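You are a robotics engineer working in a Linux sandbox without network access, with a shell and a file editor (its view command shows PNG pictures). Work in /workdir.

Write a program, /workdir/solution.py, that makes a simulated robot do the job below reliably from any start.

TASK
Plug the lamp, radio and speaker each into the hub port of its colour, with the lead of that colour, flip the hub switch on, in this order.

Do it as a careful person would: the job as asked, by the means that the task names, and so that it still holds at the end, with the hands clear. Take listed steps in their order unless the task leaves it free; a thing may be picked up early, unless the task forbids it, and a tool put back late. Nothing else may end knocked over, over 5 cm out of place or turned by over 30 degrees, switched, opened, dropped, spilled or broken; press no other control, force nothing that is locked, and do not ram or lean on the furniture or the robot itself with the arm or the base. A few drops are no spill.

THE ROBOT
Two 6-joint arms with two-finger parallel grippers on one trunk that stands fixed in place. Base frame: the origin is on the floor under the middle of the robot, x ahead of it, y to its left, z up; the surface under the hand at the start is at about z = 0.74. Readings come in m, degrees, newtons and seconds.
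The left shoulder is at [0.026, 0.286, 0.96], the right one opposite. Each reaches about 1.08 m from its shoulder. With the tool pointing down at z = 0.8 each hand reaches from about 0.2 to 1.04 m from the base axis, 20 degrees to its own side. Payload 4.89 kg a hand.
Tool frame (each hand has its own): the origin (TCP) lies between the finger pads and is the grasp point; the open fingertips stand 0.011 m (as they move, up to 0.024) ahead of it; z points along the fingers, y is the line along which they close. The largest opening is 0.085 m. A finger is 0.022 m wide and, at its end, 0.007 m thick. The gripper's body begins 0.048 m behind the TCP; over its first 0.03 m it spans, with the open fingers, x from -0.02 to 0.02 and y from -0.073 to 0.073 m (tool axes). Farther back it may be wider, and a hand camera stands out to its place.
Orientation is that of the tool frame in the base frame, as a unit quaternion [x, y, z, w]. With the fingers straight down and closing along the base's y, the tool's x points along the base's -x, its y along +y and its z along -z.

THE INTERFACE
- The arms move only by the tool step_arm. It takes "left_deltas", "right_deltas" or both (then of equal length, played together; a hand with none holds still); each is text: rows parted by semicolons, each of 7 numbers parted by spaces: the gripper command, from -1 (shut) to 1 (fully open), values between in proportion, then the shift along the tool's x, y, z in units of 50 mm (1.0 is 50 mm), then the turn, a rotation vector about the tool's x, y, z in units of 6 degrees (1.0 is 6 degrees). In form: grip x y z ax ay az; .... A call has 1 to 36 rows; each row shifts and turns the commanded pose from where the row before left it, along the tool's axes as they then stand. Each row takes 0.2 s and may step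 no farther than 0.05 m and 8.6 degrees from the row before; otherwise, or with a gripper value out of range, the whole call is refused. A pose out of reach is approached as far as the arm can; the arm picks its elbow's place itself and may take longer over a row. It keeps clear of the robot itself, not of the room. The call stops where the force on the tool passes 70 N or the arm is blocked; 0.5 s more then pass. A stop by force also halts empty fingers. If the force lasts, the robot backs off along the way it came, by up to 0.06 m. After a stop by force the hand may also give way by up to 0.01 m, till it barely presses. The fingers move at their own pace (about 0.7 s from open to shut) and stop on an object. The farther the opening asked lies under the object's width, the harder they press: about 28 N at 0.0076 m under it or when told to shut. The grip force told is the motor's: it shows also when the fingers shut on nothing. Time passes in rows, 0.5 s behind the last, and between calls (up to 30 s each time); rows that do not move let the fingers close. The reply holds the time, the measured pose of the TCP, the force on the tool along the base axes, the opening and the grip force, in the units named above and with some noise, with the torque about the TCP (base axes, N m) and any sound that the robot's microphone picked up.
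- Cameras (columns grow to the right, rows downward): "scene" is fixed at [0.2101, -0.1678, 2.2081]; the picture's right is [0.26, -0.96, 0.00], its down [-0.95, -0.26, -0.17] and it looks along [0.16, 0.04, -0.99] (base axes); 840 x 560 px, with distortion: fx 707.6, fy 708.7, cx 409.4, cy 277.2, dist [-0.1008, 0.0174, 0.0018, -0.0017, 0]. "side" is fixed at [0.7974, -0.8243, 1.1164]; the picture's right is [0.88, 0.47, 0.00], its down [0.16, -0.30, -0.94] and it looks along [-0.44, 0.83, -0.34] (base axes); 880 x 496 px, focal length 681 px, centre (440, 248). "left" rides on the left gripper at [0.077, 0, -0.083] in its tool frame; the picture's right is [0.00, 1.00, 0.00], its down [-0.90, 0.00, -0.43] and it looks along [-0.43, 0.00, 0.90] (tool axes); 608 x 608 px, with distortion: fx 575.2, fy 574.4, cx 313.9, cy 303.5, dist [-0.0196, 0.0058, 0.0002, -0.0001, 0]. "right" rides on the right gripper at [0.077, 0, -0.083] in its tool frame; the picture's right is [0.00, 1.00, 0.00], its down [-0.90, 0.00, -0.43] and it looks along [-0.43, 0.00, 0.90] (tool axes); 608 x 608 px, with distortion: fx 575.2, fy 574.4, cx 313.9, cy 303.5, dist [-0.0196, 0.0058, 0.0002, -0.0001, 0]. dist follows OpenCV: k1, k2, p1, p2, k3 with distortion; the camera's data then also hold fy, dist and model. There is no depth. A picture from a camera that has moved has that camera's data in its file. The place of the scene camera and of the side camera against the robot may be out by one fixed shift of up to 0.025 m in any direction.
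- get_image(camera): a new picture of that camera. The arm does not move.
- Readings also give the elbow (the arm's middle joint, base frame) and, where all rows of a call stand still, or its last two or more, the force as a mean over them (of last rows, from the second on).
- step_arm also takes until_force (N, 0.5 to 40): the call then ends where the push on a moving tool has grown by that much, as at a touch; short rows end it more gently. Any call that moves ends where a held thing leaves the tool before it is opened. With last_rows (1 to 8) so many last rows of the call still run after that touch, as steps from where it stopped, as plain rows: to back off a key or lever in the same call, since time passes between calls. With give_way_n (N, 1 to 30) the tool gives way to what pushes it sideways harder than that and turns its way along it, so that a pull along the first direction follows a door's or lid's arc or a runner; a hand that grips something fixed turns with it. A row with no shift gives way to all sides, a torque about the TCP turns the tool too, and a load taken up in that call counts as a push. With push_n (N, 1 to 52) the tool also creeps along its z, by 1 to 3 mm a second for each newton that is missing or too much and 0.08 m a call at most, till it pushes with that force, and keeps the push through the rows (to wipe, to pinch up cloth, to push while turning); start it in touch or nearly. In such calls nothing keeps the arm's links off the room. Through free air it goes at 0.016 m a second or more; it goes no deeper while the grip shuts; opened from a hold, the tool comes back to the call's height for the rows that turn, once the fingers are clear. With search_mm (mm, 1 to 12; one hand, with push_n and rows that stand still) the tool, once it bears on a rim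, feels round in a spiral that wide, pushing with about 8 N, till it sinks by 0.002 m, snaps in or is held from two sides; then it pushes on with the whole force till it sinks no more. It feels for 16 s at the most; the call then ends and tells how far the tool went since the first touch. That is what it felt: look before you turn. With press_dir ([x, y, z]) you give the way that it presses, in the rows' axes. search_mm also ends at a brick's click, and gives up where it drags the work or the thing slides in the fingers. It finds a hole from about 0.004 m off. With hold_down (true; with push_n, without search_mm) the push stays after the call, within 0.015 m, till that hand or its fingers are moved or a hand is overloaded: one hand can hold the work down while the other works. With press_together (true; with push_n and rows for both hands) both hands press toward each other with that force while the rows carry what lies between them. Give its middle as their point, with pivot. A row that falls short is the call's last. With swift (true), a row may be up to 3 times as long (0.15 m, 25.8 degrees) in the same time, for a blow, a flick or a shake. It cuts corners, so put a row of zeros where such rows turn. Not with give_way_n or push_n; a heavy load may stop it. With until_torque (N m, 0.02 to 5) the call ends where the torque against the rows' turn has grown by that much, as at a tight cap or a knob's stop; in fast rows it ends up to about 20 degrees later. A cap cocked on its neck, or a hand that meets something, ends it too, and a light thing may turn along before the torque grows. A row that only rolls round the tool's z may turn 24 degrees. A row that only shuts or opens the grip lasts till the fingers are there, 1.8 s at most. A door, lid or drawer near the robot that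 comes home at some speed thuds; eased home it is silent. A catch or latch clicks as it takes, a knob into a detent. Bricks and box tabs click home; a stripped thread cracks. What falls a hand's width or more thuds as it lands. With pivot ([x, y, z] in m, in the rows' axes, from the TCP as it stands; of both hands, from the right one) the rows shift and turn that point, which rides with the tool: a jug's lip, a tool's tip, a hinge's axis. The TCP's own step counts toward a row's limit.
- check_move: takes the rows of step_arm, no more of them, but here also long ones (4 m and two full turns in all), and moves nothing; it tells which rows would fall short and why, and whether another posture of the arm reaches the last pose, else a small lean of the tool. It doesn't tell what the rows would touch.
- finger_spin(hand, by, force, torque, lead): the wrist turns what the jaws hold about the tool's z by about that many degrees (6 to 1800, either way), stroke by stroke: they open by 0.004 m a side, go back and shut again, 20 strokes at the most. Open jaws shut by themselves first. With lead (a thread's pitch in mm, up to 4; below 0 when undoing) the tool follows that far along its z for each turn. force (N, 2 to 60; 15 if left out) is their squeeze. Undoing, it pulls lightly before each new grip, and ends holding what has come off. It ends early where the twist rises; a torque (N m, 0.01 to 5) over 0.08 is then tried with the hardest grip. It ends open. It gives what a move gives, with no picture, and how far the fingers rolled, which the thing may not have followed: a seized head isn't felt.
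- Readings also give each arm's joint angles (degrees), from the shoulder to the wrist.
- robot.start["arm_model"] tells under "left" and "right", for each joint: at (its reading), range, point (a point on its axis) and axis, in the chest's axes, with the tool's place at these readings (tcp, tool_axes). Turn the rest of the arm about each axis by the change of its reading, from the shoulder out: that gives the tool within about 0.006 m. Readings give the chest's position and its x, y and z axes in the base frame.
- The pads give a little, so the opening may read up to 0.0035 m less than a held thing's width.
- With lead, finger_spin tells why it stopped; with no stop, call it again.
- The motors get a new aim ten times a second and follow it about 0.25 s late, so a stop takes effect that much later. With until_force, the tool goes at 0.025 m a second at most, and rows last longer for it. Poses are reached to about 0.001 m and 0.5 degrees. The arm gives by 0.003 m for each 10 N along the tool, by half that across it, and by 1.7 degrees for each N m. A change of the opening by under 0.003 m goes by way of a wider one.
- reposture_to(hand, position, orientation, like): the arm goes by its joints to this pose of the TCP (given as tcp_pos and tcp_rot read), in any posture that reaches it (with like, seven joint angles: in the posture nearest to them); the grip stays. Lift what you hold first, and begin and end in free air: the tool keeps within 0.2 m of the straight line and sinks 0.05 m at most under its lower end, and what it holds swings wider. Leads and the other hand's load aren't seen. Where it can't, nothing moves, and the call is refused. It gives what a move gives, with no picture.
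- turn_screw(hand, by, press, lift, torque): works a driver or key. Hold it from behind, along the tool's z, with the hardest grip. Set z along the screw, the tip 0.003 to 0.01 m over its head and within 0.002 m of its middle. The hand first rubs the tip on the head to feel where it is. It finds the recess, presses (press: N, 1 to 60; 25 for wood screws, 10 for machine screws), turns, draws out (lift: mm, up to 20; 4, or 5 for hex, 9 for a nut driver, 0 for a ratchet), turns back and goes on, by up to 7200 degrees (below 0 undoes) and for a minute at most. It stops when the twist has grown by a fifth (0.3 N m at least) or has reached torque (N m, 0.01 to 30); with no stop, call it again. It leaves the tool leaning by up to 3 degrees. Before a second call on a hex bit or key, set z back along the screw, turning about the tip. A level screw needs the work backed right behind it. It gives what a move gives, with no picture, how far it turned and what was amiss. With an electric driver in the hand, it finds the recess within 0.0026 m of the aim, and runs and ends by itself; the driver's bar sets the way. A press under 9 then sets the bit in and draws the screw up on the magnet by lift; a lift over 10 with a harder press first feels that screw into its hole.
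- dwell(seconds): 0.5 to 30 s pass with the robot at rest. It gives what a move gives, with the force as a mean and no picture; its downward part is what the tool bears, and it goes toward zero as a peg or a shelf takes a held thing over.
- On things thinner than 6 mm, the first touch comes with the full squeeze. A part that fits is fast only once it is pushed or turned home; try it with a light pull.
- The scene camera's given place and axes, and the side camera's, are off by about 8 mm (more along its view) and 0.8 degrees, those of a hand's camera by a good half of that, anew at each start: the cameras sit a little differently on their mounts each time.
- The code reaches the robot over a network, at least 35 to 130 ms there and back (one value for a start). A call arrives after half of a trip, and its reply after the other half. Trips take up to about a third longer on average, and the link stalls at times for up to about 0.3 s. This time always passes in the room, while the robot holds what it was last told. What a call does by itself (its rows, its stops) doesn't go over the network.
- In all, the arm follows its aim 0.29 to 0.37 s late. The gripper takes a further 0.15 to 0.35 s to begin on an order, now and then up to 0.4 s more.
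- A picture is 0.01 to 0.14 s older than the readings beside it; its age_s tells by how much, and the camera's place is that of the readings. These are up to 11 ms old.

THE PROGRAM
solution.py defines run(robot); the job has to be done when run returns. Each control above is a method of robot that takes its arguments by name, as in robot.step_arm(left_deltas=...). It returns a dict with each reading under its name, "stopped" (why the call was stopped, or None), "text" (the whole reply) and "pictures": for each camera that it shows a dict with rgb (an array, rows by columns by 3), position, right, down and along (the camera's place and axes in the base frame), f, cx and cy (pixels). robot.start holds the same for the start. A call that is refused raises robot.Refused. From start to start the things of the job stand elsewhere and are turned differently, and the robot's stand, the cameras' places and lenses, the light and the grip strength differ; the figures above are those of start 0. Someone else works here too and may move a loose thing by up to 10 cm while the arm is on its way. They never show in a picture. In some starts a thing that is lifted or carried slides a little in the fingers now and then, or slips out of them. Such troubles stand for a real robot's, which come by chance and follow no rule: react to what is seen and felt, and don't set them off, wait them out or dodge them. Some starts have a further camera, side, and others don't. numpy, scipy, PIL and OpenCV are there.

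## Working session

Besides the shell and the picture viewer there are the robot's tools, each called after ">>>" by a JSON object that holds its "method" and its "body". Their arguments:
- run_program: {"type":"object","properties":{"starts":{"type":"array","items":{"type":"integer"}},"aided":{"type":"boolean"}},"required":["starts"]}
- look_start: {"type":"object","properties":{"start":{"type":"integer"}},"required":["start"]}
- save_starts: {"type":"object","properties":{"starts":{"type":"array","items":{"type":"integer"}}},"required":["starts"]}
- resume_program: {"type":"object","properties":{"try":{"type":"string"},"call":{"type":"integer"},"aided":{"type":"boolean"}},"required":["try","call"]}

Start 0 reads:
time: 0.0
left_tcp_pos: [0.5371, 0.1603, 1.0546]
left_tcp_rot: [0.0, 1.0, 0.0, 0.0]
left_contact_force: [0.9, -1.0, 0.3]
left_ft_torque: [0.01, 0.02, 0.0]
left_gripper_width: 0.0851
left_finger_force: 0.1
left_joint angles: [14.3, 5.9, 0.0, 96.7, 102.7, 90.0, 14.3]
left_elbow: [0.1003, 0.402, 1.3814]
right_tcp_pos: [0.5076, -0.3251, 1.0258]
right_tcp_rot: [0.0, 1.0, 0.0, 0.0]
right_contact_force: [0.1, -0.2, 0.3]
right_ft_torque: [0.03, 0.0, 0.01]
right_gripper_width: 0.0851
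right_finger_force: 0.1
right_joint angles: [-5.0, -5.0, 0.0, 112.1, 107.1, 90.0, -5.0]
right_elbow: [0.0244, -0.4124, 1.3824]
chest position: [0.0002, 0.0001, 0.9599]
chest axes: [[1.0, 0.0, 0.0], [0.0, 1.0, 0.0], [0.0, 0.0, 1.0]]
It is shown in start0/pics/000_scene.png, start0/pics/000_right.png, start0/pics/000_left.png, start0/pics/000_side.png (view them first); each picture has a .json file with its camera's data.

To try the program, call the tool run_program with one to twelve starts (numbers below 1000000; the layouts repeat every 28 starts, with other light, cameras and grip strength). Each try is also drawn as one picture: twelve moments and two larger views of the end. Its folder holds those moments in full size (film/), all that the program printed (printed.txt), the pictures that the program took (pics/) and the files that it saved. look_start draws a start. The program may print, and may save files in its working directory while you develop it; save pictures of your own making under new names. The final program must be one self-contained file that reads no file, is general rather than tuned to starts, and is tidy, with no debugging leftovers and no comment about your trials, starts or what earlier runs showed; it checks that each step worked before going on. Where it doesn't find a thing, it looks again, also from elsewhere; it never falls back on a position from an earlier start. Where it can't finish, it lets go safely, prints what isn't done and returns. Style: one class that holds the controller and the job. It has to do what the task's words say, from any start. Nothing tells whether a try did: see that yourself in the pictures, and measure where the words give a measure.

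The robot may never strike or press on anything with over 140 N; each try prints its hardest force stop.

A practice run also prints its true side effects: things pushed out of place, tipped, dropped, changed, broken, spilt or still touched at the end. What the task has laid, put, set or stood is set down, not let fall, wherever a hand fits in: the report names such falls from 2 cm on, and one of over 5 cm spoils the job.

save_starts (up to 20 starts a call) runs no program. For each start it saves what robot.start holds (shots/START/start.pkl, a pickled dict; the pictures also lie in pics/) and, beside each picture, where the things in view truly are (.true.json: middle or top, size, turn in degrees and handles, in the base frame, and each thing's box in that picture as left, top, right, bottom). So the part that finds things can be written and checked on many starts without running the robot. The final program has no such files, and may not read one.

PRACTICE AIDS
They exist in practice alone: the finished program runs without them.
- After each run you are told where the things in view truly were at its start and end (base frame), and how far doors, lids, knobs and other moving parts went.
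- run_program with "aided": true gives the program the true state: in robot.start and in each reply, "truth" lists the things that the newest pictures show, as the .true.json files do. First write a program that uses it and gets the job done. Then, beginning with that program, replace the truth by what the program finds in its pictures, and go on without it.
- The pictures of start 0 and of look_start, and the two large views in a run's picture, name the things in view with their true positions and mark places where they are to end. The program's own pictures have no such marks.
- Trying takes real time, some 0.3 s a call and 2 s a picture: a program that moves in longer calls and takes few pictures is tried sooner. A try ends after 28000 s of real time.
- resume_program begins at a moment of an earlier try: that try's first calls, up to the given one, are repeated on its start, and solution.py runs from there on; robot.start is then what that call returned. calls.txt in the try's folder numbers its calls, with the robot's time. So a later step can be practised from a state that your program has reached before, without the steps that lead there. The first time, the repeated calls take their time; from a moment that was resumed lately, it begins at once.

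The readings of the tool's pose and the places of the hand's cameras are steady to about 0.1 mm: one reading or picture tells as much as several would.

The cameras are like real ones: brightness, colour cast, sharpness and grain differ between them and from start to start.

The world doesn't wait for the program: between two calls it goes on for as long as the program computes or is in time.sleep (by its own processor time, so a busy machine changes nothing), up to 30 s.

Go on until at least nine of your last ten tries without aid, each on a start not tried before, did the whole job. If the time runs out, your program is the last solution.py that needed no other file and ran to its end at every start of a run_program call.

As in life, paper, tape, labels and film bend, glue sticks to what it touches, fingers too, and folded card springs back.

```bash
cd /workdir; ls -laR . | head -50; cat start0/pics/*.json; nproc; free -g; python3 -c "import cv2,scipy,numpy,sys;print(cv2.__version__,scipy.__version__,numpy.__version__,sys.version)"; pip list 2>/dev/null
```

```text
.:
total 16
drwxr-xr-x  4 agent agent 4096 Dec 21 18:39 .
drwxr-xr-x 22 root  root  4096 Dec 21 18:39 ..
drwxr-xr-x  2 agent agent 4096 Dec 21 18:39 pics
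drwxr-xr-x  3 agent agent 4096 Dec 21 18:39 start0

./pics:
total 8
drwxr-xr-x 2 agent agent 4096 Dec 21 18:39 .
drwxr-xr-x 4 agent agent 4096 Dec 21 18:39 ..

./start0:
total 12
drwxr-xr-x 3 agent agent 4096 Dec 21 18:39 .
drwxr-xr-x 4 agent agent 4096 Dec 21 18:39 ..
drwxr-xr-x 2 agent agent 4096 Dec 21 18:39 pics

./start0/pics:
total 1836
drwxr-xr-x 2 agent agent   4096 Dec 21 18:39 .
drwxr-xr-x 3 agent agent   4096 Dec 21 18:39 ..
-rw-r--r-- 1 agent agent    275 Jan  1  1970 000_left.json
-rw-r--r-- 1 agent agent 380850 Jan  1  1970 000_left.png
-rw-r--r-- 1 agent agent    277 Jan  1  1970 000_right.json
-rw-r--r-- 1 agent agent 397541 Jan  1  1970 000_right.png
-rw-r--r-- 1 agent agent    274 Jan  1  1970 000_scene.json
-rw-r--r-- 1 agent agent 559245 Jan  1  1970 000_scene.png
-rw-r--r-- 1 agent agent    198 Jan  1  1970 000_side.json
-rw-r--r-- 1 agent agent 510161 Jan  1  1970 000_side.png
{"position": [0.4603, 0.1602, 1.1383], "right": [-0.0008, 1.0, -0.0014], "down": [0.9022, 0.0013, 0.4313], "along": [0.4313, -0.001, -0.9022], "f": 575.2, "cx": 313.9, "cy": 303.5, "fy": 574.4, "dist": [-0.0196, 0.0058, 0.0002, -0.0001, 0], "model": "radial", "age_s": 0.138}{"position": [0.4302, -0.3241, 1.1085], "right": [-0.0007, 1.0, -0.0011], "down": [0.9023, 0.0011, 0.4309], "along": [0.4309, -0.0007, -0.9023], "f": 575.2, "cx": 313.9, "cy": 303.5, "fy": 574.4, "dist": [-0.0196, 0.0058, 0.0002, -0.0001, 0], "model": "radial", "age_s": 0.117}{"position": [0.2101, -0.1678, 2.2081], "right": [0.2638, -0.9646, 0.0], "down": [-0.9507, -0.26, -0.169], "along": [0.163, 0.0446, -0.9856], "f": 707.6, "cx": 409.4, "cy": 277.2, "fy": 708.7, "dist": [-0.1008, 0.0174, 0.0018, -0.0017, 0], "model": "radial", "age_s": 0.106}{"position": [0.7974, -0.8243, 1.1164], "right": [0.8824, 0.4706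, 0.0], "down": [0.1588, -0.2978, -0.9413], "along": [-0.4429, 0.8306, -0.3375], "f": 681.4, "cx": 440.0, "cy": 248.0, "age_s": 0.135}2
               total        used        free      shared  buff/cache   available
Mem:               3           0           3           0           0           3
Swap:              0           0           0
4.12.0 1.16.1 2.3.5 3.13.15 (main, Aug  5 2026, 12:25:43) [GCC 15.3.0]
```

View /workdir/start0/pics/000_scene.png

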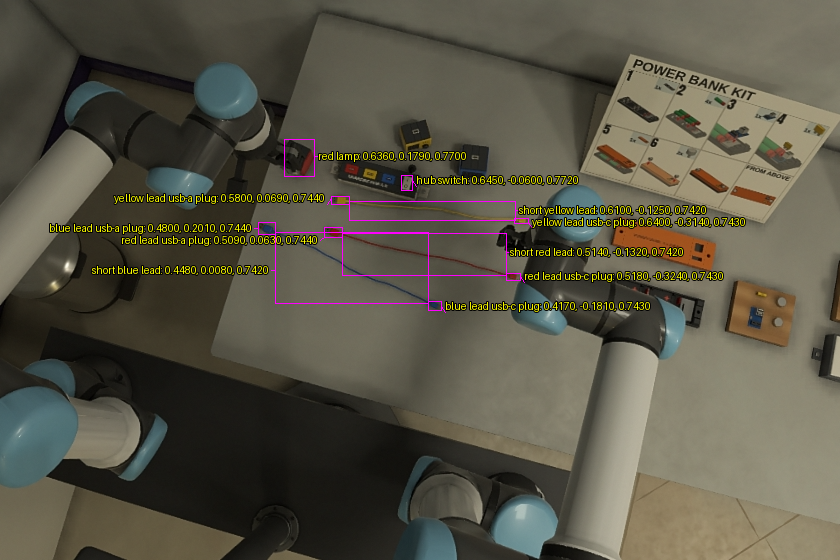

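View /workdir/start0/pics/000_right.png

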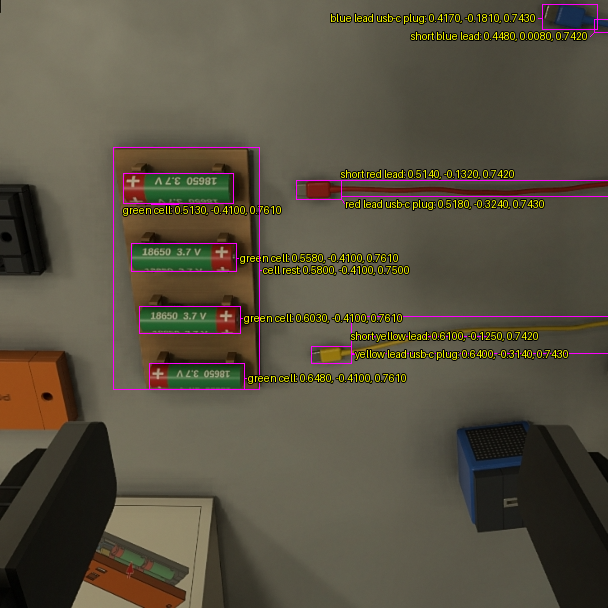

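View /workdir/start0/pics/000_left.png

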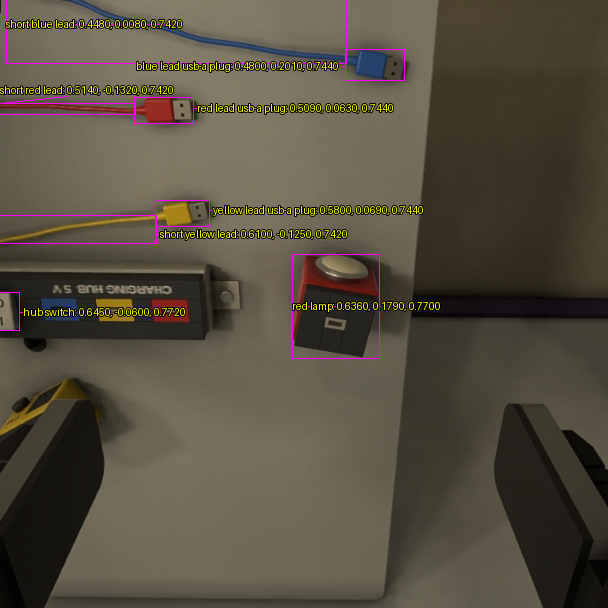

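View /workdir/start0/pics/000_side.png

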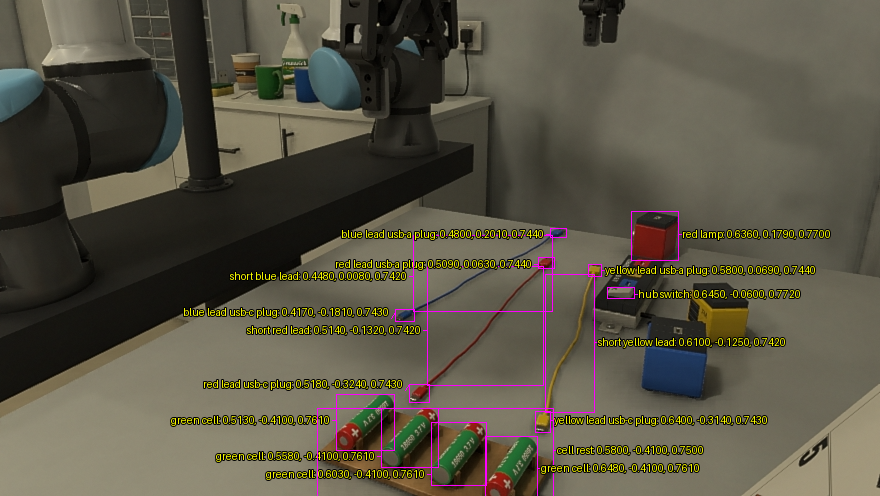

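>>> {"method": "save_starts", "body": {"starts": [0,1,2,3,4,5,6,7,8,9,10,11,12,13]}}

```text
shots/0: start.pkl, pics/000_scene.true.json, pics/000_right.true.json, pics/000_left.true.json, pics/000_side.true.json
shots/1: start.pkl, pics/000_scene.true.json, pics/000_right.true.json, pics/000_left.true.json, pics/000_side.true.json
shots/2: start.pkl, pics/000_scene.true.json, pics/000_right.true.json, pics/000_left.true.json, pics/000_side.true.json
shots/3: start.pkl, pics/000_scene.true.json, pics/000_right.true.json, pics/000_left.true.json, pics/000_side.true.json
shots/4: start.pkl, pics/000_scene.true.json, pics/000_right.true.json, pics/000_left.true.json, pics/000_side.true.json
shots/5: start.pkl, pics/000_scene.true.json, pics/000_right.true.json, pics/000_left.true.json, pics/000_side.true.json
shots/6: start.pkl, pics/000_scene.true.json, pics/000_right.true.json, pics/000_left.true.json, pics/000_side.true.json
shots/7: start.pkl, pics/000_scene.true.json, pics/000_right.true.json, pics/000_left.true.json, pics/000_side.true.json
shots/8: start.pkl, pics/000_scene.true.json, pics/000_right.true.json, pics/000_left.true.json, pics/000_side.true.json
shots/9: start.pkl, pics/000_scene.true.json, pics/000_right.true.json, pics/000_left.true.json, pics/000_side.true.json
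shots/10: start.pkl, pics/000_scene.true.json, pics/000_right.true.json, pics/000_left.true.json, pics/000_side.true.json
shots/11: start.pkl, pics/000_scene.true.json, pics/000_right.true.json, pics/000_left.true.json, pics/000_side.true.json
shots/12: start.pkl, pics/000_scene.true.json, pics/000_right.true.json, pics/000_left.true.json, pics/000_side.true.json
shots/13: start.pkl, pics/000_scene.true.json, pics/000_right.true.json, pics/000_left.true.json, pics/000_side.true.json
```

```bash
cd /workdir; ls shots/0 shots/0/pics; cat shots/0/pics/000_scene.true.json; echo; cat shots/0/pics/000_left.true.json; python3 -c "
import pickle
d=pickle.load(open('shots/0/start.pkl','rb'))
for k,v in d.items():
    if k=='pictures':
        for c,p in v.items(): print(c,{a:(b if a!='rgb' else b.shape) for a,b in p.items()})
    else: print(k,v)
"
```

```text
shots/0:
pics
start.pkl

shots/0/pics:
000_left.json
000_left.png
000_left.true.json
000_right.json
000_right.png
000_right.true.json
000_scene.json
000_scene.png
000_scene.true.json
000_side.json
000_side.png
000_side.true.json
{"time_s": 0.0, "things": [{"name": "short red lead", "centre": [0.514, -0.132, 0.742], "corners": [[0.51, 0.045, 0.744], [0.518, -0.31, 0.743], [0.518, -0.31, 0.743], [0.51, 0.045, 0.744]], "top_z": 0.744, "box": [342, 233, 506, 275]}, {"name": "red lead usb-a plug", "centre": [0.509, 0.063, 0.744], "size": [0.016, 0.008, 0.036], "yaw": -179.0, "tilt": 90, "foot_top_z": [0.74, 0.748], "box": [324, 227, 342, 237]}, {"name": "red lead usb-c plug", "centre": [0.518, -0.324, 0.743], "size": [0.011, 0.006, 0.029], "yaw": 1.0, "tilt": 90, "foot_top_z": [0.74, 0.746], "box": [506, 273, 520, 280]}, {"name": "short yellow lead", "centre": [0.61, -0.125, 0.742], "corners": [[0.583, 0.051, 0.744], [0.638, -0.3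, 0.743], [0.638, -0.3, 0.743], [0.583, 0.051, 0.744]], "top_z": 0.744, "box": [349, 201, 515, 220]}, {"name": "yellow lead usb-a plug", "centre": [0.58, 0.069, 0.744], "size": [0.016, 0.008, 0.036], "yaw": -171.0, "tilt": 90, "foot_top_z": [0.74, 0.748], "box": [331, 196, 349, 204]}, {"name": "yellow lead usb-c plug", "centre": [0.64, -0.314, 0.743], "size": [0.011, 0.006, 0.029], "yaw": 9.0, "tilt": 90, "foot_top_z": [0.74, 0.746], "box": [514, 218, 528, 223]}, {"name": "short blue lead", "centre": [0.448, 0.008, 0.742], "corners": [[0.419, -0.167, 0.743], [0.419, -0.167, 0.743], [0.477, 0.183, 0.744], [0.477, 0.183, 0.744]], "top_z": 0.744, "box": [275, 232, 428, 303]}, {"name": "blue lead usb-a plug", "centre": [0.48, 0.201, 0.744], "size": [0.016, 0.008, 0.036], "yaw": 171.0, "tilt": 90, "foot_top_z": [0.74, 0.748], "box": [258, 222, 275, 234]}, {"name": "blue lead usb-c plug", "centre": [0.417, -0.181, 0.743], "size": [0.011, 0.006, 0.029], "yaw": -9.0, "tilt": 90, "foot_top_z": [0.74, 0.746], "box": [428, 301, 441, 310]}, {"name": "hub switch", "centre": [0.645, -0.06, 0.772], "moves": "turns", "axis": [0.0, 1.0, 0.0], "pivot": [0.645, -0.06, 0.771], "now": -12.0, "shut_open": [-12.0, 12.0], "box": [401, 175, 412, 190]}, {"name": "green cell", "centre": [0.513, -0.41, 0.761], "size": [0.065, 0.018, 0.018], "yaw": -90.0, "tilt": 3, "foot_top_z": [0.751, 0.77]}, {"name": "green cell", "centre": [0.558, -0.41, 0.761], "size": [0.065, 0.018, 0.018], "yaw": 90.0, "tilt": 3, "foot_top_z": [0.751, 0.77]}, {"name": "green cell", "centre": [0.603, -0.41, 0.761], "size": [0.065, 0.018, 0.018], "yaw": 90.0, "tilt": 3, "foot_top_z": [0.751, 0.77]}, {"name": "red lamp", "centre": [0.636, 0.179, 0.77], "size": [0.052, 0.054, 0.06], "yaw": -100.0, "tilt": 0, "foot_top_z": [0.74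, 0.8], "box": [284, 139, 314, 176]}, {"name": "cell rest", "centre": [0.58, -0.41, 0.75], "size": [0.084, 0.176, 0.021], "yaw": -90.0, "tilt": 0, "foot_top_z": [0.74, 0.761]}, {"name": "green cell", "centre": [0.648, -0.41, 0.761], "size": [0.065, 0.018, 0.018], "yaw": -90.0, "tilt": 3, "foot_top_z": [0.751, 0.77]}]}
{"time_s": 0.0, "things": [{"name": "short red lead", "centre": [0.514, -0.132, 0.742], "corners": [[0.51, 0.045, 0.744], [0.518, -0.31, 0.743], [0.518, -0.31, 0.743], [0.51, 0.045, 0.744]], "top_z": 0.744, "box": [-1, 103, 135, 114]}, {"name": "red lead usb-a plug", "centre": [0.509, 0.063, 0.744], "size": [0.016, 0.008, 0.036], "yaw": -179.0, "tilt": 90, "foot_top_z": [0.74, 0.748], "box": [134, 97, 193, 123]}, {"name": "red lead usb-c plug", "centre": [0.518, -0.324, 0.743], "size": [0.011, 0.006, 0.029], "yaw": 1.0, "tilt": 90, "foot_top_z": [0.74, 0.746]}, {"name": "short yellow lead", "centre": [0.61, -0.125, 0.742], "corners": [[0.583, 0.051, 0.744], [0.638, -0.3, 0.743], [0.638, -0.3, 0.743], [0.583, 0.051, 0.744]], "top_z": 0.744, "box": [-1, 215, 156, 243]}, {"name": "yellow lead usb-a plug", "centre": [0.58, 0.069, 0.744], "size": [0.016, 0.008, 0.036], "yaw": -171.0, "tilt": 90, "foot_top_z": [0.74, 0.748], "box": [155, 200, 209, 226]}, {"name": "yellow lead usb-c plug", "centre": [0.64, -0.314, 0.743], "size": [0.011, 0.006, 0.029], "yaw": 9.0, "tilt": 90, "foot_top_z": [0.74, 0.746]}, {"name": "short blue lead", "centre": [0.448, 0.008, 0.742], "corners": [[0.419, -0.167, 0.743], [0.419, -0.167, 0.743], [0.477, 0.183, 0.744], [0.477, 0.183, 0.744]], "top_z": 0.744, "box": [6, -11, 346, 63]}, {"name": "blue lead usb-a plug", "centre": [0.48, 0.201, 0.744], "size": [0.016, 0.008, 0.036], "yaw": 171.0, "tilt": 90, "foot_top_z": [0.74, 0.748], "box":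 [345, 49, 404, 80]}, {"name": "blue lead usb-c plug", "centre": [0.417, -0.181, 0.743], "size": [0.011, 0.006, 0.029], "yaw": -9.0, "tilt": 90, "foot_top_z": [0.74, 0.746]}, {"name": "hub switch", "centre": [0.645, -0.06, 0.772], "moves": "turns", "axis": [0.0, 1.0, 0.0], "pivot": [0.645, -0.06, 0.771], "now": -12.0, "shut_open": [-12.0, 12.0], "box": [-1, 292, 19, 330]}, {"name": "green cell", "centre": [0.513, -0.41, 0.761], "size": [0.065, 0.018, 0.018], "yaw": -90.0, "tilt": 3, "foot_top_z": [0.751, 0.77]}, {"name": "green cell", "centre": [0.558, -0.41, 0.761], "size": [0.065, 0.018, 0.018], "yaw": 90.0, "tilt": 3, "foot_top_z": [0.751, 0.77]}, {"name": "green cell", "centre": [0.603, -0.41, 0.761], "size": [0.065, 0.018, 0.018], "yaw": 90.0, "tilt": 3, "foot_top_z": [0.751, 0.77]}, {"name": "red lamp", "centre": [0.636, 0.179, 0.77], "size": [0.052, 0.054, 0.06], "yaw": -100.0, "tilt": 0, "foot_top_z": [0.74, 0.8], "box": [292, 254, 379, 358]}, {"name": "cell rest", "centre": [0.58, -0.41, 0.75], "size": [0.084, 0.176, 0.021], "yaw": -90.0, "tilt": 0, "foot_top_z": [0.74, 0.761]}, {"name": "green cell", "centre": [0.648, -0.41, 0.761], "size": [0.065, 0.018, 0.018], "yaw": -90.0, "tilt": 3, "foot_top_z": [0.751, 0.77]}]}stopped None
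text time: 0.0
left_tcp_pos: [0.5371, 0.1603, 1.0546]
left_tcp_rot: [0.0, 1.0, 0.0, 0.0]
left_contact_force: [0.9, -1.0, 0.3]
left_ft_torque: [0.01, 0.02, 0.0]
left_gripper_width: 0.0851
left_finger_force: 0.1
left_joint angles: [14.3, 5.9, 0.0, 96.7, 102.7, 90.0, 14.3]
left_elbow: [0.1003, 0.402, 1.3814]
right_tcp_pos: [0.5076, -0.3251, 1.0258]
right_tcp_rot: [0.0, 1.0, 0.0, 0.0]
right_contact_force: [0.1, -0.2, 0.3]
right_ft_torque: [0.03, 0.0, 0.01]
right_gripper_width: 0.0851
right_finger_force: 0.1
right_joint angles: [-5.0, -5.0, 0.0, 112.1, 107.1, 90.0, -5.0]
right_elbow: [0.0244, -0.4124, 1.3824]
chest position: [0.0002, 0.0001, 0.9599]
chest axes: [[1.0, 0.0, 0.0], [0.0, 1.0, 0.0], [0.0, 0.0, 1.0]]
time 0.0
left_tcp_pos [0.5371, 0.1603, 1.0546]
left_tcp_rot [0.0, 1.0, 0.0, 0.0]
left_contact_force [0.9, -1.0, 0.3]
left_ft_torque [0.01, 0.02, 0.0]
left_gripper_width 0.0851
left_finger_force 0.1
left_joint angles [14.3, 5.9, 0.0, 96.7, 102.7, 90.0, 14.3]
left_elbow [0.1003, 0.402, 1.3814]
right_tcp_pos [0.5076, -0.3251, 1.0258]
right_tcp_rot [0.0, 1.0, 0.0, 0.0]
right_contact_force [0.1, -0.2, 0.3]
right_ft_torque [0.03, 0.0, 0.01]
right_gripper_width 0.0851
right_finger_force 0.1
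right_joint angles [-5.0, -5.0, 0.0, 112.1, 107.1, 90.0, -5.0]
right_elbow [0.0244, -0.4124, 1.3824]
chest position [0.0002, 0.0001, 0.9599]
chest axes [[1.0, 0.0, 0.0], [0.0, 1.0, 0.0], [0.0, 0.0, 1.0]]
scene {'position': array([ 0.2101, -0.1678,  2.2081]), 'right': array([ 0.2638, -0.9646,  0.    ]), 'down': array([-0.9507, -0.26  , -0.169 ]), 'along': array([ 0.163 ,  0.0446, -0.9856]), 'f': 707.6, 'cx': 409.4, 'cy': 277.2, 'fy': 708.7, 'dist': array([-0.1008,  0.0174,  0.0018, -0.0017,  0.    ]), 'model': 'radial', 'age_s': 0.106, 'rgb': (560, 840, 3)}
right {'position': array([ 0.4302, -0.3241,  1.1085]), 'right': array([-7.0e-04,  1.0e+00, -1.1e-03]), 'down': array([0.9023, 0.0011, 0.4309]), 'along': array([ 4.309e-01, -7.000e-04, -9.023e-01]), 'f': 575.2, 'cx': 313.9, 'cy': 303.5, 'fy': 574.4, 'dist': array([-0.0196,  0.0058,  0.0002, -0.0001,  0.    ]), 'model': 'radial', 'age_s': 0.117, 'rgb': (608, 608, 3)}
left {'position': array([0.4603, 0.1602, 1.1383]), 'right': array([-8.0e-04,  1.0e+00, -1.4e-03]), 'down': array([0.9022, 0.0013, 0.4313]), 'along': array([ 0.4313, -0.001 , -0.9022]), 'f': 575.2, 'cx': 313.9, 'cy': 303.5, 'fy': 574.4, 'dist': array([-0.0196,  0.0058,  0.0002, -0.0001,  0.    ]), 'model': 'radial', 'age_s': 0.138, 'rgb': (608, 608, 3)}
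side {'position': array([ 0.7974, -0.8243,  1.1164]), 'right': array([0.8824, 0.4706, 0.    ]), 'down': array([ 0.1588, -0.2978, -0.9413]), 'along': array([-0.4429,  0.8306, -0.3375]), 'f': 681.4, 'cx': 440.0, 'cy': 248.0, 'age_s': 0.135, 'rgb': (496, 880, 3)}
arm_model {'left': {'at': [14.28, 5.94, 0.0, 96.75, 102.7, 89.99, 14.29], 'range': [[-170.0, 170.0], [-95.0, 112.0], [0.0, 0.0], [2.0, 164.0], [-66.0, 273.0], [-170.0, 170.0], [-175.0, 175.0]], 'point': [[0.06, 0.42, 0.0], [0.026, 0.2863, 0.0], [0.026, 0.2863, 0.0], [0.1009, 0.4024, 0.4227], [0.4715, 0.308, 0.3366], [0.4402, 0.185, 0.3366], [0.5371, 0.1603, 0.2366]], 'axis': [[0.0, 0.0, -1.0], [0.2466, 0.9691, 0.0], [0.0, 0.0, 0.0], [0.2466, 0.9691, 0.0], [-0.2466, -0.9691, 0.0], [0.9691, -0.2466, 0.0002], [-0.0002, 0.0003, 1.0]], 'slides': [False, False, False, False, False, False, False], 'tcp': [0.5372, 0.1602, 0.0946], 'tool_axes': [[-1.0, -0.0002, -0.0002], [-0.0002, 1.0, -0.0003], [0.0002, -0.0003, -1.0]]}, 'right': {'at': [-5.04, -5.0, 0.0, 112.13, 107.13, 90.0, -5.04], 'range': [[-170.0, 170.0], [-95.0, 112.0], [0.0, 0.0], [2.0, 164.0], [-66.0, 273.0], [-170.0, 170.0], [-175.0, 175.0]], 'point': [[0.06, -0.42, 0.0], [0.0721, -0.2825, 0.0], [0.0721, -0.2825, 0.0], [0.0237, -0.4098, 0.4234], [0.3968, -0.4427, 0.3079], [0.408, -0.3162, 0.3079], [0.5076, -0.325, 0.2079]], 'axis': [[0.0, 0.0, 1.0], [0.0879, 0.9961, 0.0], [0.0, 0.0, 0.0], [0.0879, 0.9961, 0.0], [-0.0879, -0.9961, 0.0], [-0.9961, 0.0879, -0.0001], [0.0001, 0.0, -1.0]], 'slides': [False, False, False, False, False, False, False], 'tcp': [0.5076, -0.325, 0.0659], 'tool_axes': [[-1.0, 0.0, -0.0001], [0.0, 1.0, 0.0], [0.0001, 0.0, -1.0]]}}
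```

>>> {"method": "save_starts", "body": {"starts": [14,15,16,17,18,19,20,21,22,23,24,25,26,27]}}

```text
shots/14: start.pkl, pics/000_scene.true.json, pics/000_right.true.json, pics/000_left.true.json, pics/000_side.true.json
shots/15: start.pkl, pics/000_scene.true.json, pics/000_right.true.json, pics/000_left.true.json, pics/000_side.true.json
shots/16: start.pkl, pics/000_scene.true.json, pics/000_right.true.json, pics/000_left.true.json, pics/000_side.true.json
shots/17: start.pkl, pics/000_scene.true.json, pics/000_right.true.json, pics/000_left.true.json, pics/000_side.true.json
shots/18: start.pkl, pics/000_scene.true.json, pics/000_right.true.json, pics/000_left.true.json, pics/000_side.true.json
shots/19: start.pkl, pics/000_scene.true.json, pics/000_right.true.json, pics/000_left.true.json, pics/000_side.true.json
shots/20: start.pkl, pics/000_scene.true.json, pics/000_right.true.json, pics/000_left.true.json, pics/000_side.true.json
shots/21: start.pkl, pics/000_scene.true.json, pics/000_right.true.json, pics/000_left.true.json, pics/000_side.true.json
shots/22: start.pkl, pics/000_scene.true.json, pics/000_right.true.json, pics/000_left.true.json, pics/000_side.true.json
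shots/23: start.pkl, pics/000_scene.true.json, pics/000_right.true.json, pics/000_left.true.json, pics/000_side.true.json
shots/24: start.pkl, pics/000_scene.true.json, pics/000_right.true.json, pics/000_left.true.json, pics/000_side.true.json
shots/25: start.pkl, pics/000_scene.true.json, pics/000_right.true.json, pics/000_left.true.json, pics/000_side.true.json
shots/26: start.pkl, pics/000_scene.true.json, pics/000_right.true.json, pics/000_left.true.json, pics/000_side.true.json
shots/27: start.pkl, pics/000_scene.true.json, pics/000_right.true.json, pics/000_left.true.json, pics/000_side.true.json
```

```bash
cd /workdir; mkdir -p dev v; cat > dev/sheet.py <<'E'
import pickle,cv2,numpy as np,json,sys
ims=[]
for s in range(28):
    d=pickle.load(open(f'shots/{s}/start.pkl','rb'))
    im=d['pictures']['scene']['rgb'][:,:,::-1].copy()
    cv2.putText(im,str(s),(10,40),0,1.3,(0,255,255),3)
    ims.append(im)
    p=d['pictures']['scene']
    print(s,list(d['pictures']),im.shape,p['position'],p['along'],p['f'],d['left_tcp_pos'],d['right_tcp_pos'],d['pictures']['left']['rgb'].shape,d['pictures']['left']['f'],d['chest position'])
for k in range(0,28,4):
    x=[cv2.resize(i,(840,560)) for i in ims[k:k+4]]
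    cv2.imwrite(f'v/sheet{k//4}.png',np.vstack([np.hstack(x[:2]),np.hstack(x[2:])]))
E
python3 dev/sheet.py
```

```text
0 ['scene', 'right', 'left', 'side'] (560, 840, 3) [ 0.2101 -0.1678  2.2081] [ 0.163   0.0446 -0.9856] 707.6 [0.5371, 0.1603, 1.0546] [0.5076, -0.3251, 1.0258] (608, 608, 3) 575.2 [0.0002, 0.0001, 0.9599]
1 ['scene', 'right', 'left', 'side'] (560, 840, 3) [ 0.0593 -1.0569  1.5579] [ 0.3288  0.765  -0.5537] 707.6 [0.5535, 0.0875, 1.0308] [0.5809, -0.3566, 1.047] (608, 608, 3) 575.2 [0.0, -0.0001, 0.9599]
2 ['scene', 'right', 'left', 'side'] (560, 840, 3) [0.8185 0.3242 2.0032] [-0.2051 -0.3415 -0.9172] 707.6 [0.6252, 0.103, 1.0475] [0.6628, -0.365, 1.0055] (608, 608, 3) 575.2 [-0.0001, -0.0001, 0.96]
3 ['scene', 'right', 'left', 'side'] (560, 840, 3) [0.2802 0.0689 2.2611] [ 0.1261 -0.1598 -0.9791] 707.6 [0.5448, 0.1316, 1.0042] [0.5709, -0.3953, 1.0566] (608, 608, 3) 575.2 [-0.0001, -0.0002, 0.9602]
4 ['scene', 'right', 'left', 'side'] (560, 840, 3) [0.866  0.3613 1.9581] [-0.2461 -0.318  -0.9156] 707.6 [0.6726, 0.313, 0.986] [0.521, -0.2073, 1.0135] (608, 608, 3) 575.2 [0.0, -0.0001, 0.96]
5 ['scene', 'right', 'left', 'side'] (560, 840, 3) [0.2719 0.0926 2.2501] [ 0.1444 -0.0805 -0.9862] 707.6 [0.5704, 0.2835, 1.0197] [0.5732, -0.267, 1.0916] (608, 608, 3) 575.2 [-0.0001, 0.0, 0.96]
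6 ['scene', 'right', 'left', 'side'] (560, 840, 3) [0.3627 0.1677 2.2365] [ 0.1018 -0.1759 -0.9791] 707.6 [0.6473, 0.2663, 0.9849] [0.5032, -0.2469, 1.0835] (608, 608, 3) 575.2 [0.0, -0.0001, 0.96]
7 ['scene', 'right', 'left', 'side'] (560, 840, 3) [ 0.5996 -0.1154  2.0229] [-0.0796  0.0592 -0.9951] 707.6 [0.5359, 0.1642, 1.0569] [0.5048, -0.2437, 1.074] (608, 608, 3) 575.2 [-0.0001, -0.0, 0.96]
8 ['scene', 'right', 'left', 'side'] (560, 840, 3) [ 0.8979 -0.6876  1.9549] [-0.2621  0.4828 -0.8356] 707.6 [0.5609, 0.1943, 0.9879] [0.5885, -0.1908, 0.9942] (608, 608, 3) 575.2 [0.0001, 0.0001, 0.9598]
9 ['scene', 'right', 'left', 'side'] (560, 840, 3) [ 0.6122 -0.0787  2.0129] [-0.1455  0.0496 -0.9881] 707.6 [0.6589, 0.2287, 1.0685] [0.5439, -0.2413, 1.0832] (608, 608, 3) 575.2 [-0.0001, -0.0001, 0.96]
10 ['scene', 'right', 'left', 'side'] (560, 840, 3) [ 0.8464 -0.202   1.7471] [-0.3781  0.208  -0.9021] 707.6 [0.5738, 0.1771, 1.0071] [0.5108, -0.2304, 1.0867] (608, 608, 3) 575.2 [0.0, -0.0002, 0.96]
11 ['scene', 'right', 'left', 'side'] (560, 840, 3) [0.3624 0.3385 2.2698] [ 0.1067 -0.2359 -0.9659] 707.6 [0.6059, 0.4141, 1.0659] [0.5369, -0.161, 1.0535] (608, 608, 3) 575.2 [-0.0001, -0.0001, 0.9599]
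12 ['scene', 'right', 'left', 'side'] (560, 840, 3) [ 0.1608 -0.5062  2.0603] [ 0.2966  0.4024 -0.8661] 707.6 [0.6037, 0.3471, 1.0274] [0.656, -0.3057, 1.0412] (608, 608, 3) 575.2 [-0.0001, -0.0, 0.9601]
13 ['scene', 'right', 'left', 'side'] (560, 840, 3) [ 0.7091 -0.3442  1.8477] [-0.1457  0.2995 -0.9429] 707.6 [0.5349, 0.1678, 1.0227] [0.5337, -0.1716, 1.0596] (608, 608, 3) 575.2 [0.0001, -0.0, 0.9601]
14 ['scene', 'right', 'left', 'side'] (560, 840, 3) [ 0.1914 -0.1453  2.2152] [ 0.1862  0.0467 -0.9814] 707.6 [0.5505, 0.1063, 0.9977] [0.5961, -0.3247, 1.0703] (608, 608, 3) 575.2 [0.0, -0.0, 0.9601]
15 ['scene', 'right', 'left', 'side'] (560, 840, 3) [ 0.8649 -0.1531  1.7608] [-0.3991  0.1512 -0.9044] 707.6 [0.6201, 0.1851, 1.0816] [0.499, -0.2552, 1.0643] (608, 608, 3) 575.2 [-0.0001, 0.0, 0.9599]
16 ['scene', 'right', 'left', 'side'] (560, 840, 3) [ 0.2328 -0.0546  2.2215] [ 0.1764  0.0158 -0.9842] 707.6 [0.5259, 0.1944, 1.0859] [0.6183, -0.2249, 1.0813] (608, 608, 3) 575.2 [0.0002, 0.0, 0.96]
17 ['scene', 'right', 'left', 'side'] (560, 840, 3) [ 0.1938 -0.1607  2.2421] [ 0.2104  0.0763 -0.9746] 707.6 [0.5207, 0.2083, 1.0795] [0.6836, -0.3696, 1.004] (608, 608, 3) 575.2 [0.0001, 0.0001, 0.96]
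18 ['scene', 'right', 'left', 'side'] (560, 840, 3) [ 0.2278 -0.1782  2.2258] [ 0.2289  0.1344 -0.9641] 707.6 [0.6739, 0.2845, 1.0182] [0.6744, -0.3818, 1.0125] (608, 608, 3) 575.2 [0.0, -0.0001, 0.9601]
19 ['scene', 'right', 'left', 'side'] (560, 840, 3) [ 0.9469 -0.1315  1.756 ] [-0.3676  0.2168 -0.9044] 707.6 [0.6962, 0.3402, 1.0576] [0.5199, -0.209, 1.011] (608, 608, 3) 575.2 [0.0, 0.0001, 0.9598]
20 ['scene', 'right', 'left', 'side'] (560, 840, 3) [ 0.8283 -0.423   1.7164] [-0.355   0.3322 -0.8739] 707.6 [0.604, 0.2247, 1.0158] [0.6421, -0.3845, 0.9964] (608, 608, 3) 575.2 [-0.0, -0.0001, 0.96]
21 ['scene', 'right', 'left', 'side'] (560, 840, 3) [ 0.8374 -0.153   1.8556] [-0.3717 -0.0263 -0.928 ] 707.6 [0.5596, 0.0303, 1.042] [0.4889, -0.3688, 1.0213] (608, 608, 3) 575.2 [-0.0001, -0.0001, 0.9599]
22 ['scene', 'right', 'left', 'side'] (560, 840, 3) [ 0.2174 -0.0558  2.2167] [ 0.1694  0.0526 -0.9841] 707.6 [0.5553, 0.2857, 1.0157] [0.6383, -0.1828, 1.0239] (608, 608, 3) 575.2 [0.0002, -0.0001, 0.9599]
23 ['scene', 'right', 'left', 'side'] (560, 840, 3) [0.3483 0.0041 2.2168] [ 0.1392  0.0031 -0.9903] 707.6 [0.5564, 0.3239, 1.0765] [0.5675, -0.2167, 1.0553] (608, 608, 3) 575.2 [0.0001, -0.0001, 0.9598]
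24 ['scene', 'right', 'left', 'side'] (560, 840, 3) [ 0.7796 -0.3326  1.8001] [-0.285   0.2535 -0.9244] 707.6 [0.545, 0.1322, 1.0731] [0.5138, -0.3063, 1.0258] (608, 608, 3) 575.2 [0.0, -0.0, 0.9602]
25 ['scene', 'right', 'left', 'side'] (560, 840, 3) [0.4458 0.2321 2.2599] [ 0.0924 -0.2013 -0.9752] 707.6 [0.5229, 0.202, 1.0467] [0.671, -0.2978, 0.9891] (608, 608, 3) 575.2 [-0.0, -0.0, 0.96]
26 ['scene', 'right', 'left', 'side'] (560, 840, 3) [0.3994 0.2959 2.2453] [ 0.0625 -0.2357 -0.9698] 707.6 [0.6865, 0.332, 0.9986] [0.6524, -0.3066, 0.9902] (608, 608, 3) 575.2 [-0.0001, 0.0002, 0.9601]
27 ['scene', 'right', 'left', 'side'] (560, 840, 3) [ 0.2204 -0.0857  2.2434] [ 0.2142  0.0076 -0.9768] 707.6 [0.5461, 0.1265, 1.0871] [0.5187, -0.3064, 1.0366] (608, 608, 3) 575.2 [-0.0, -0.0, 0.9599]
```

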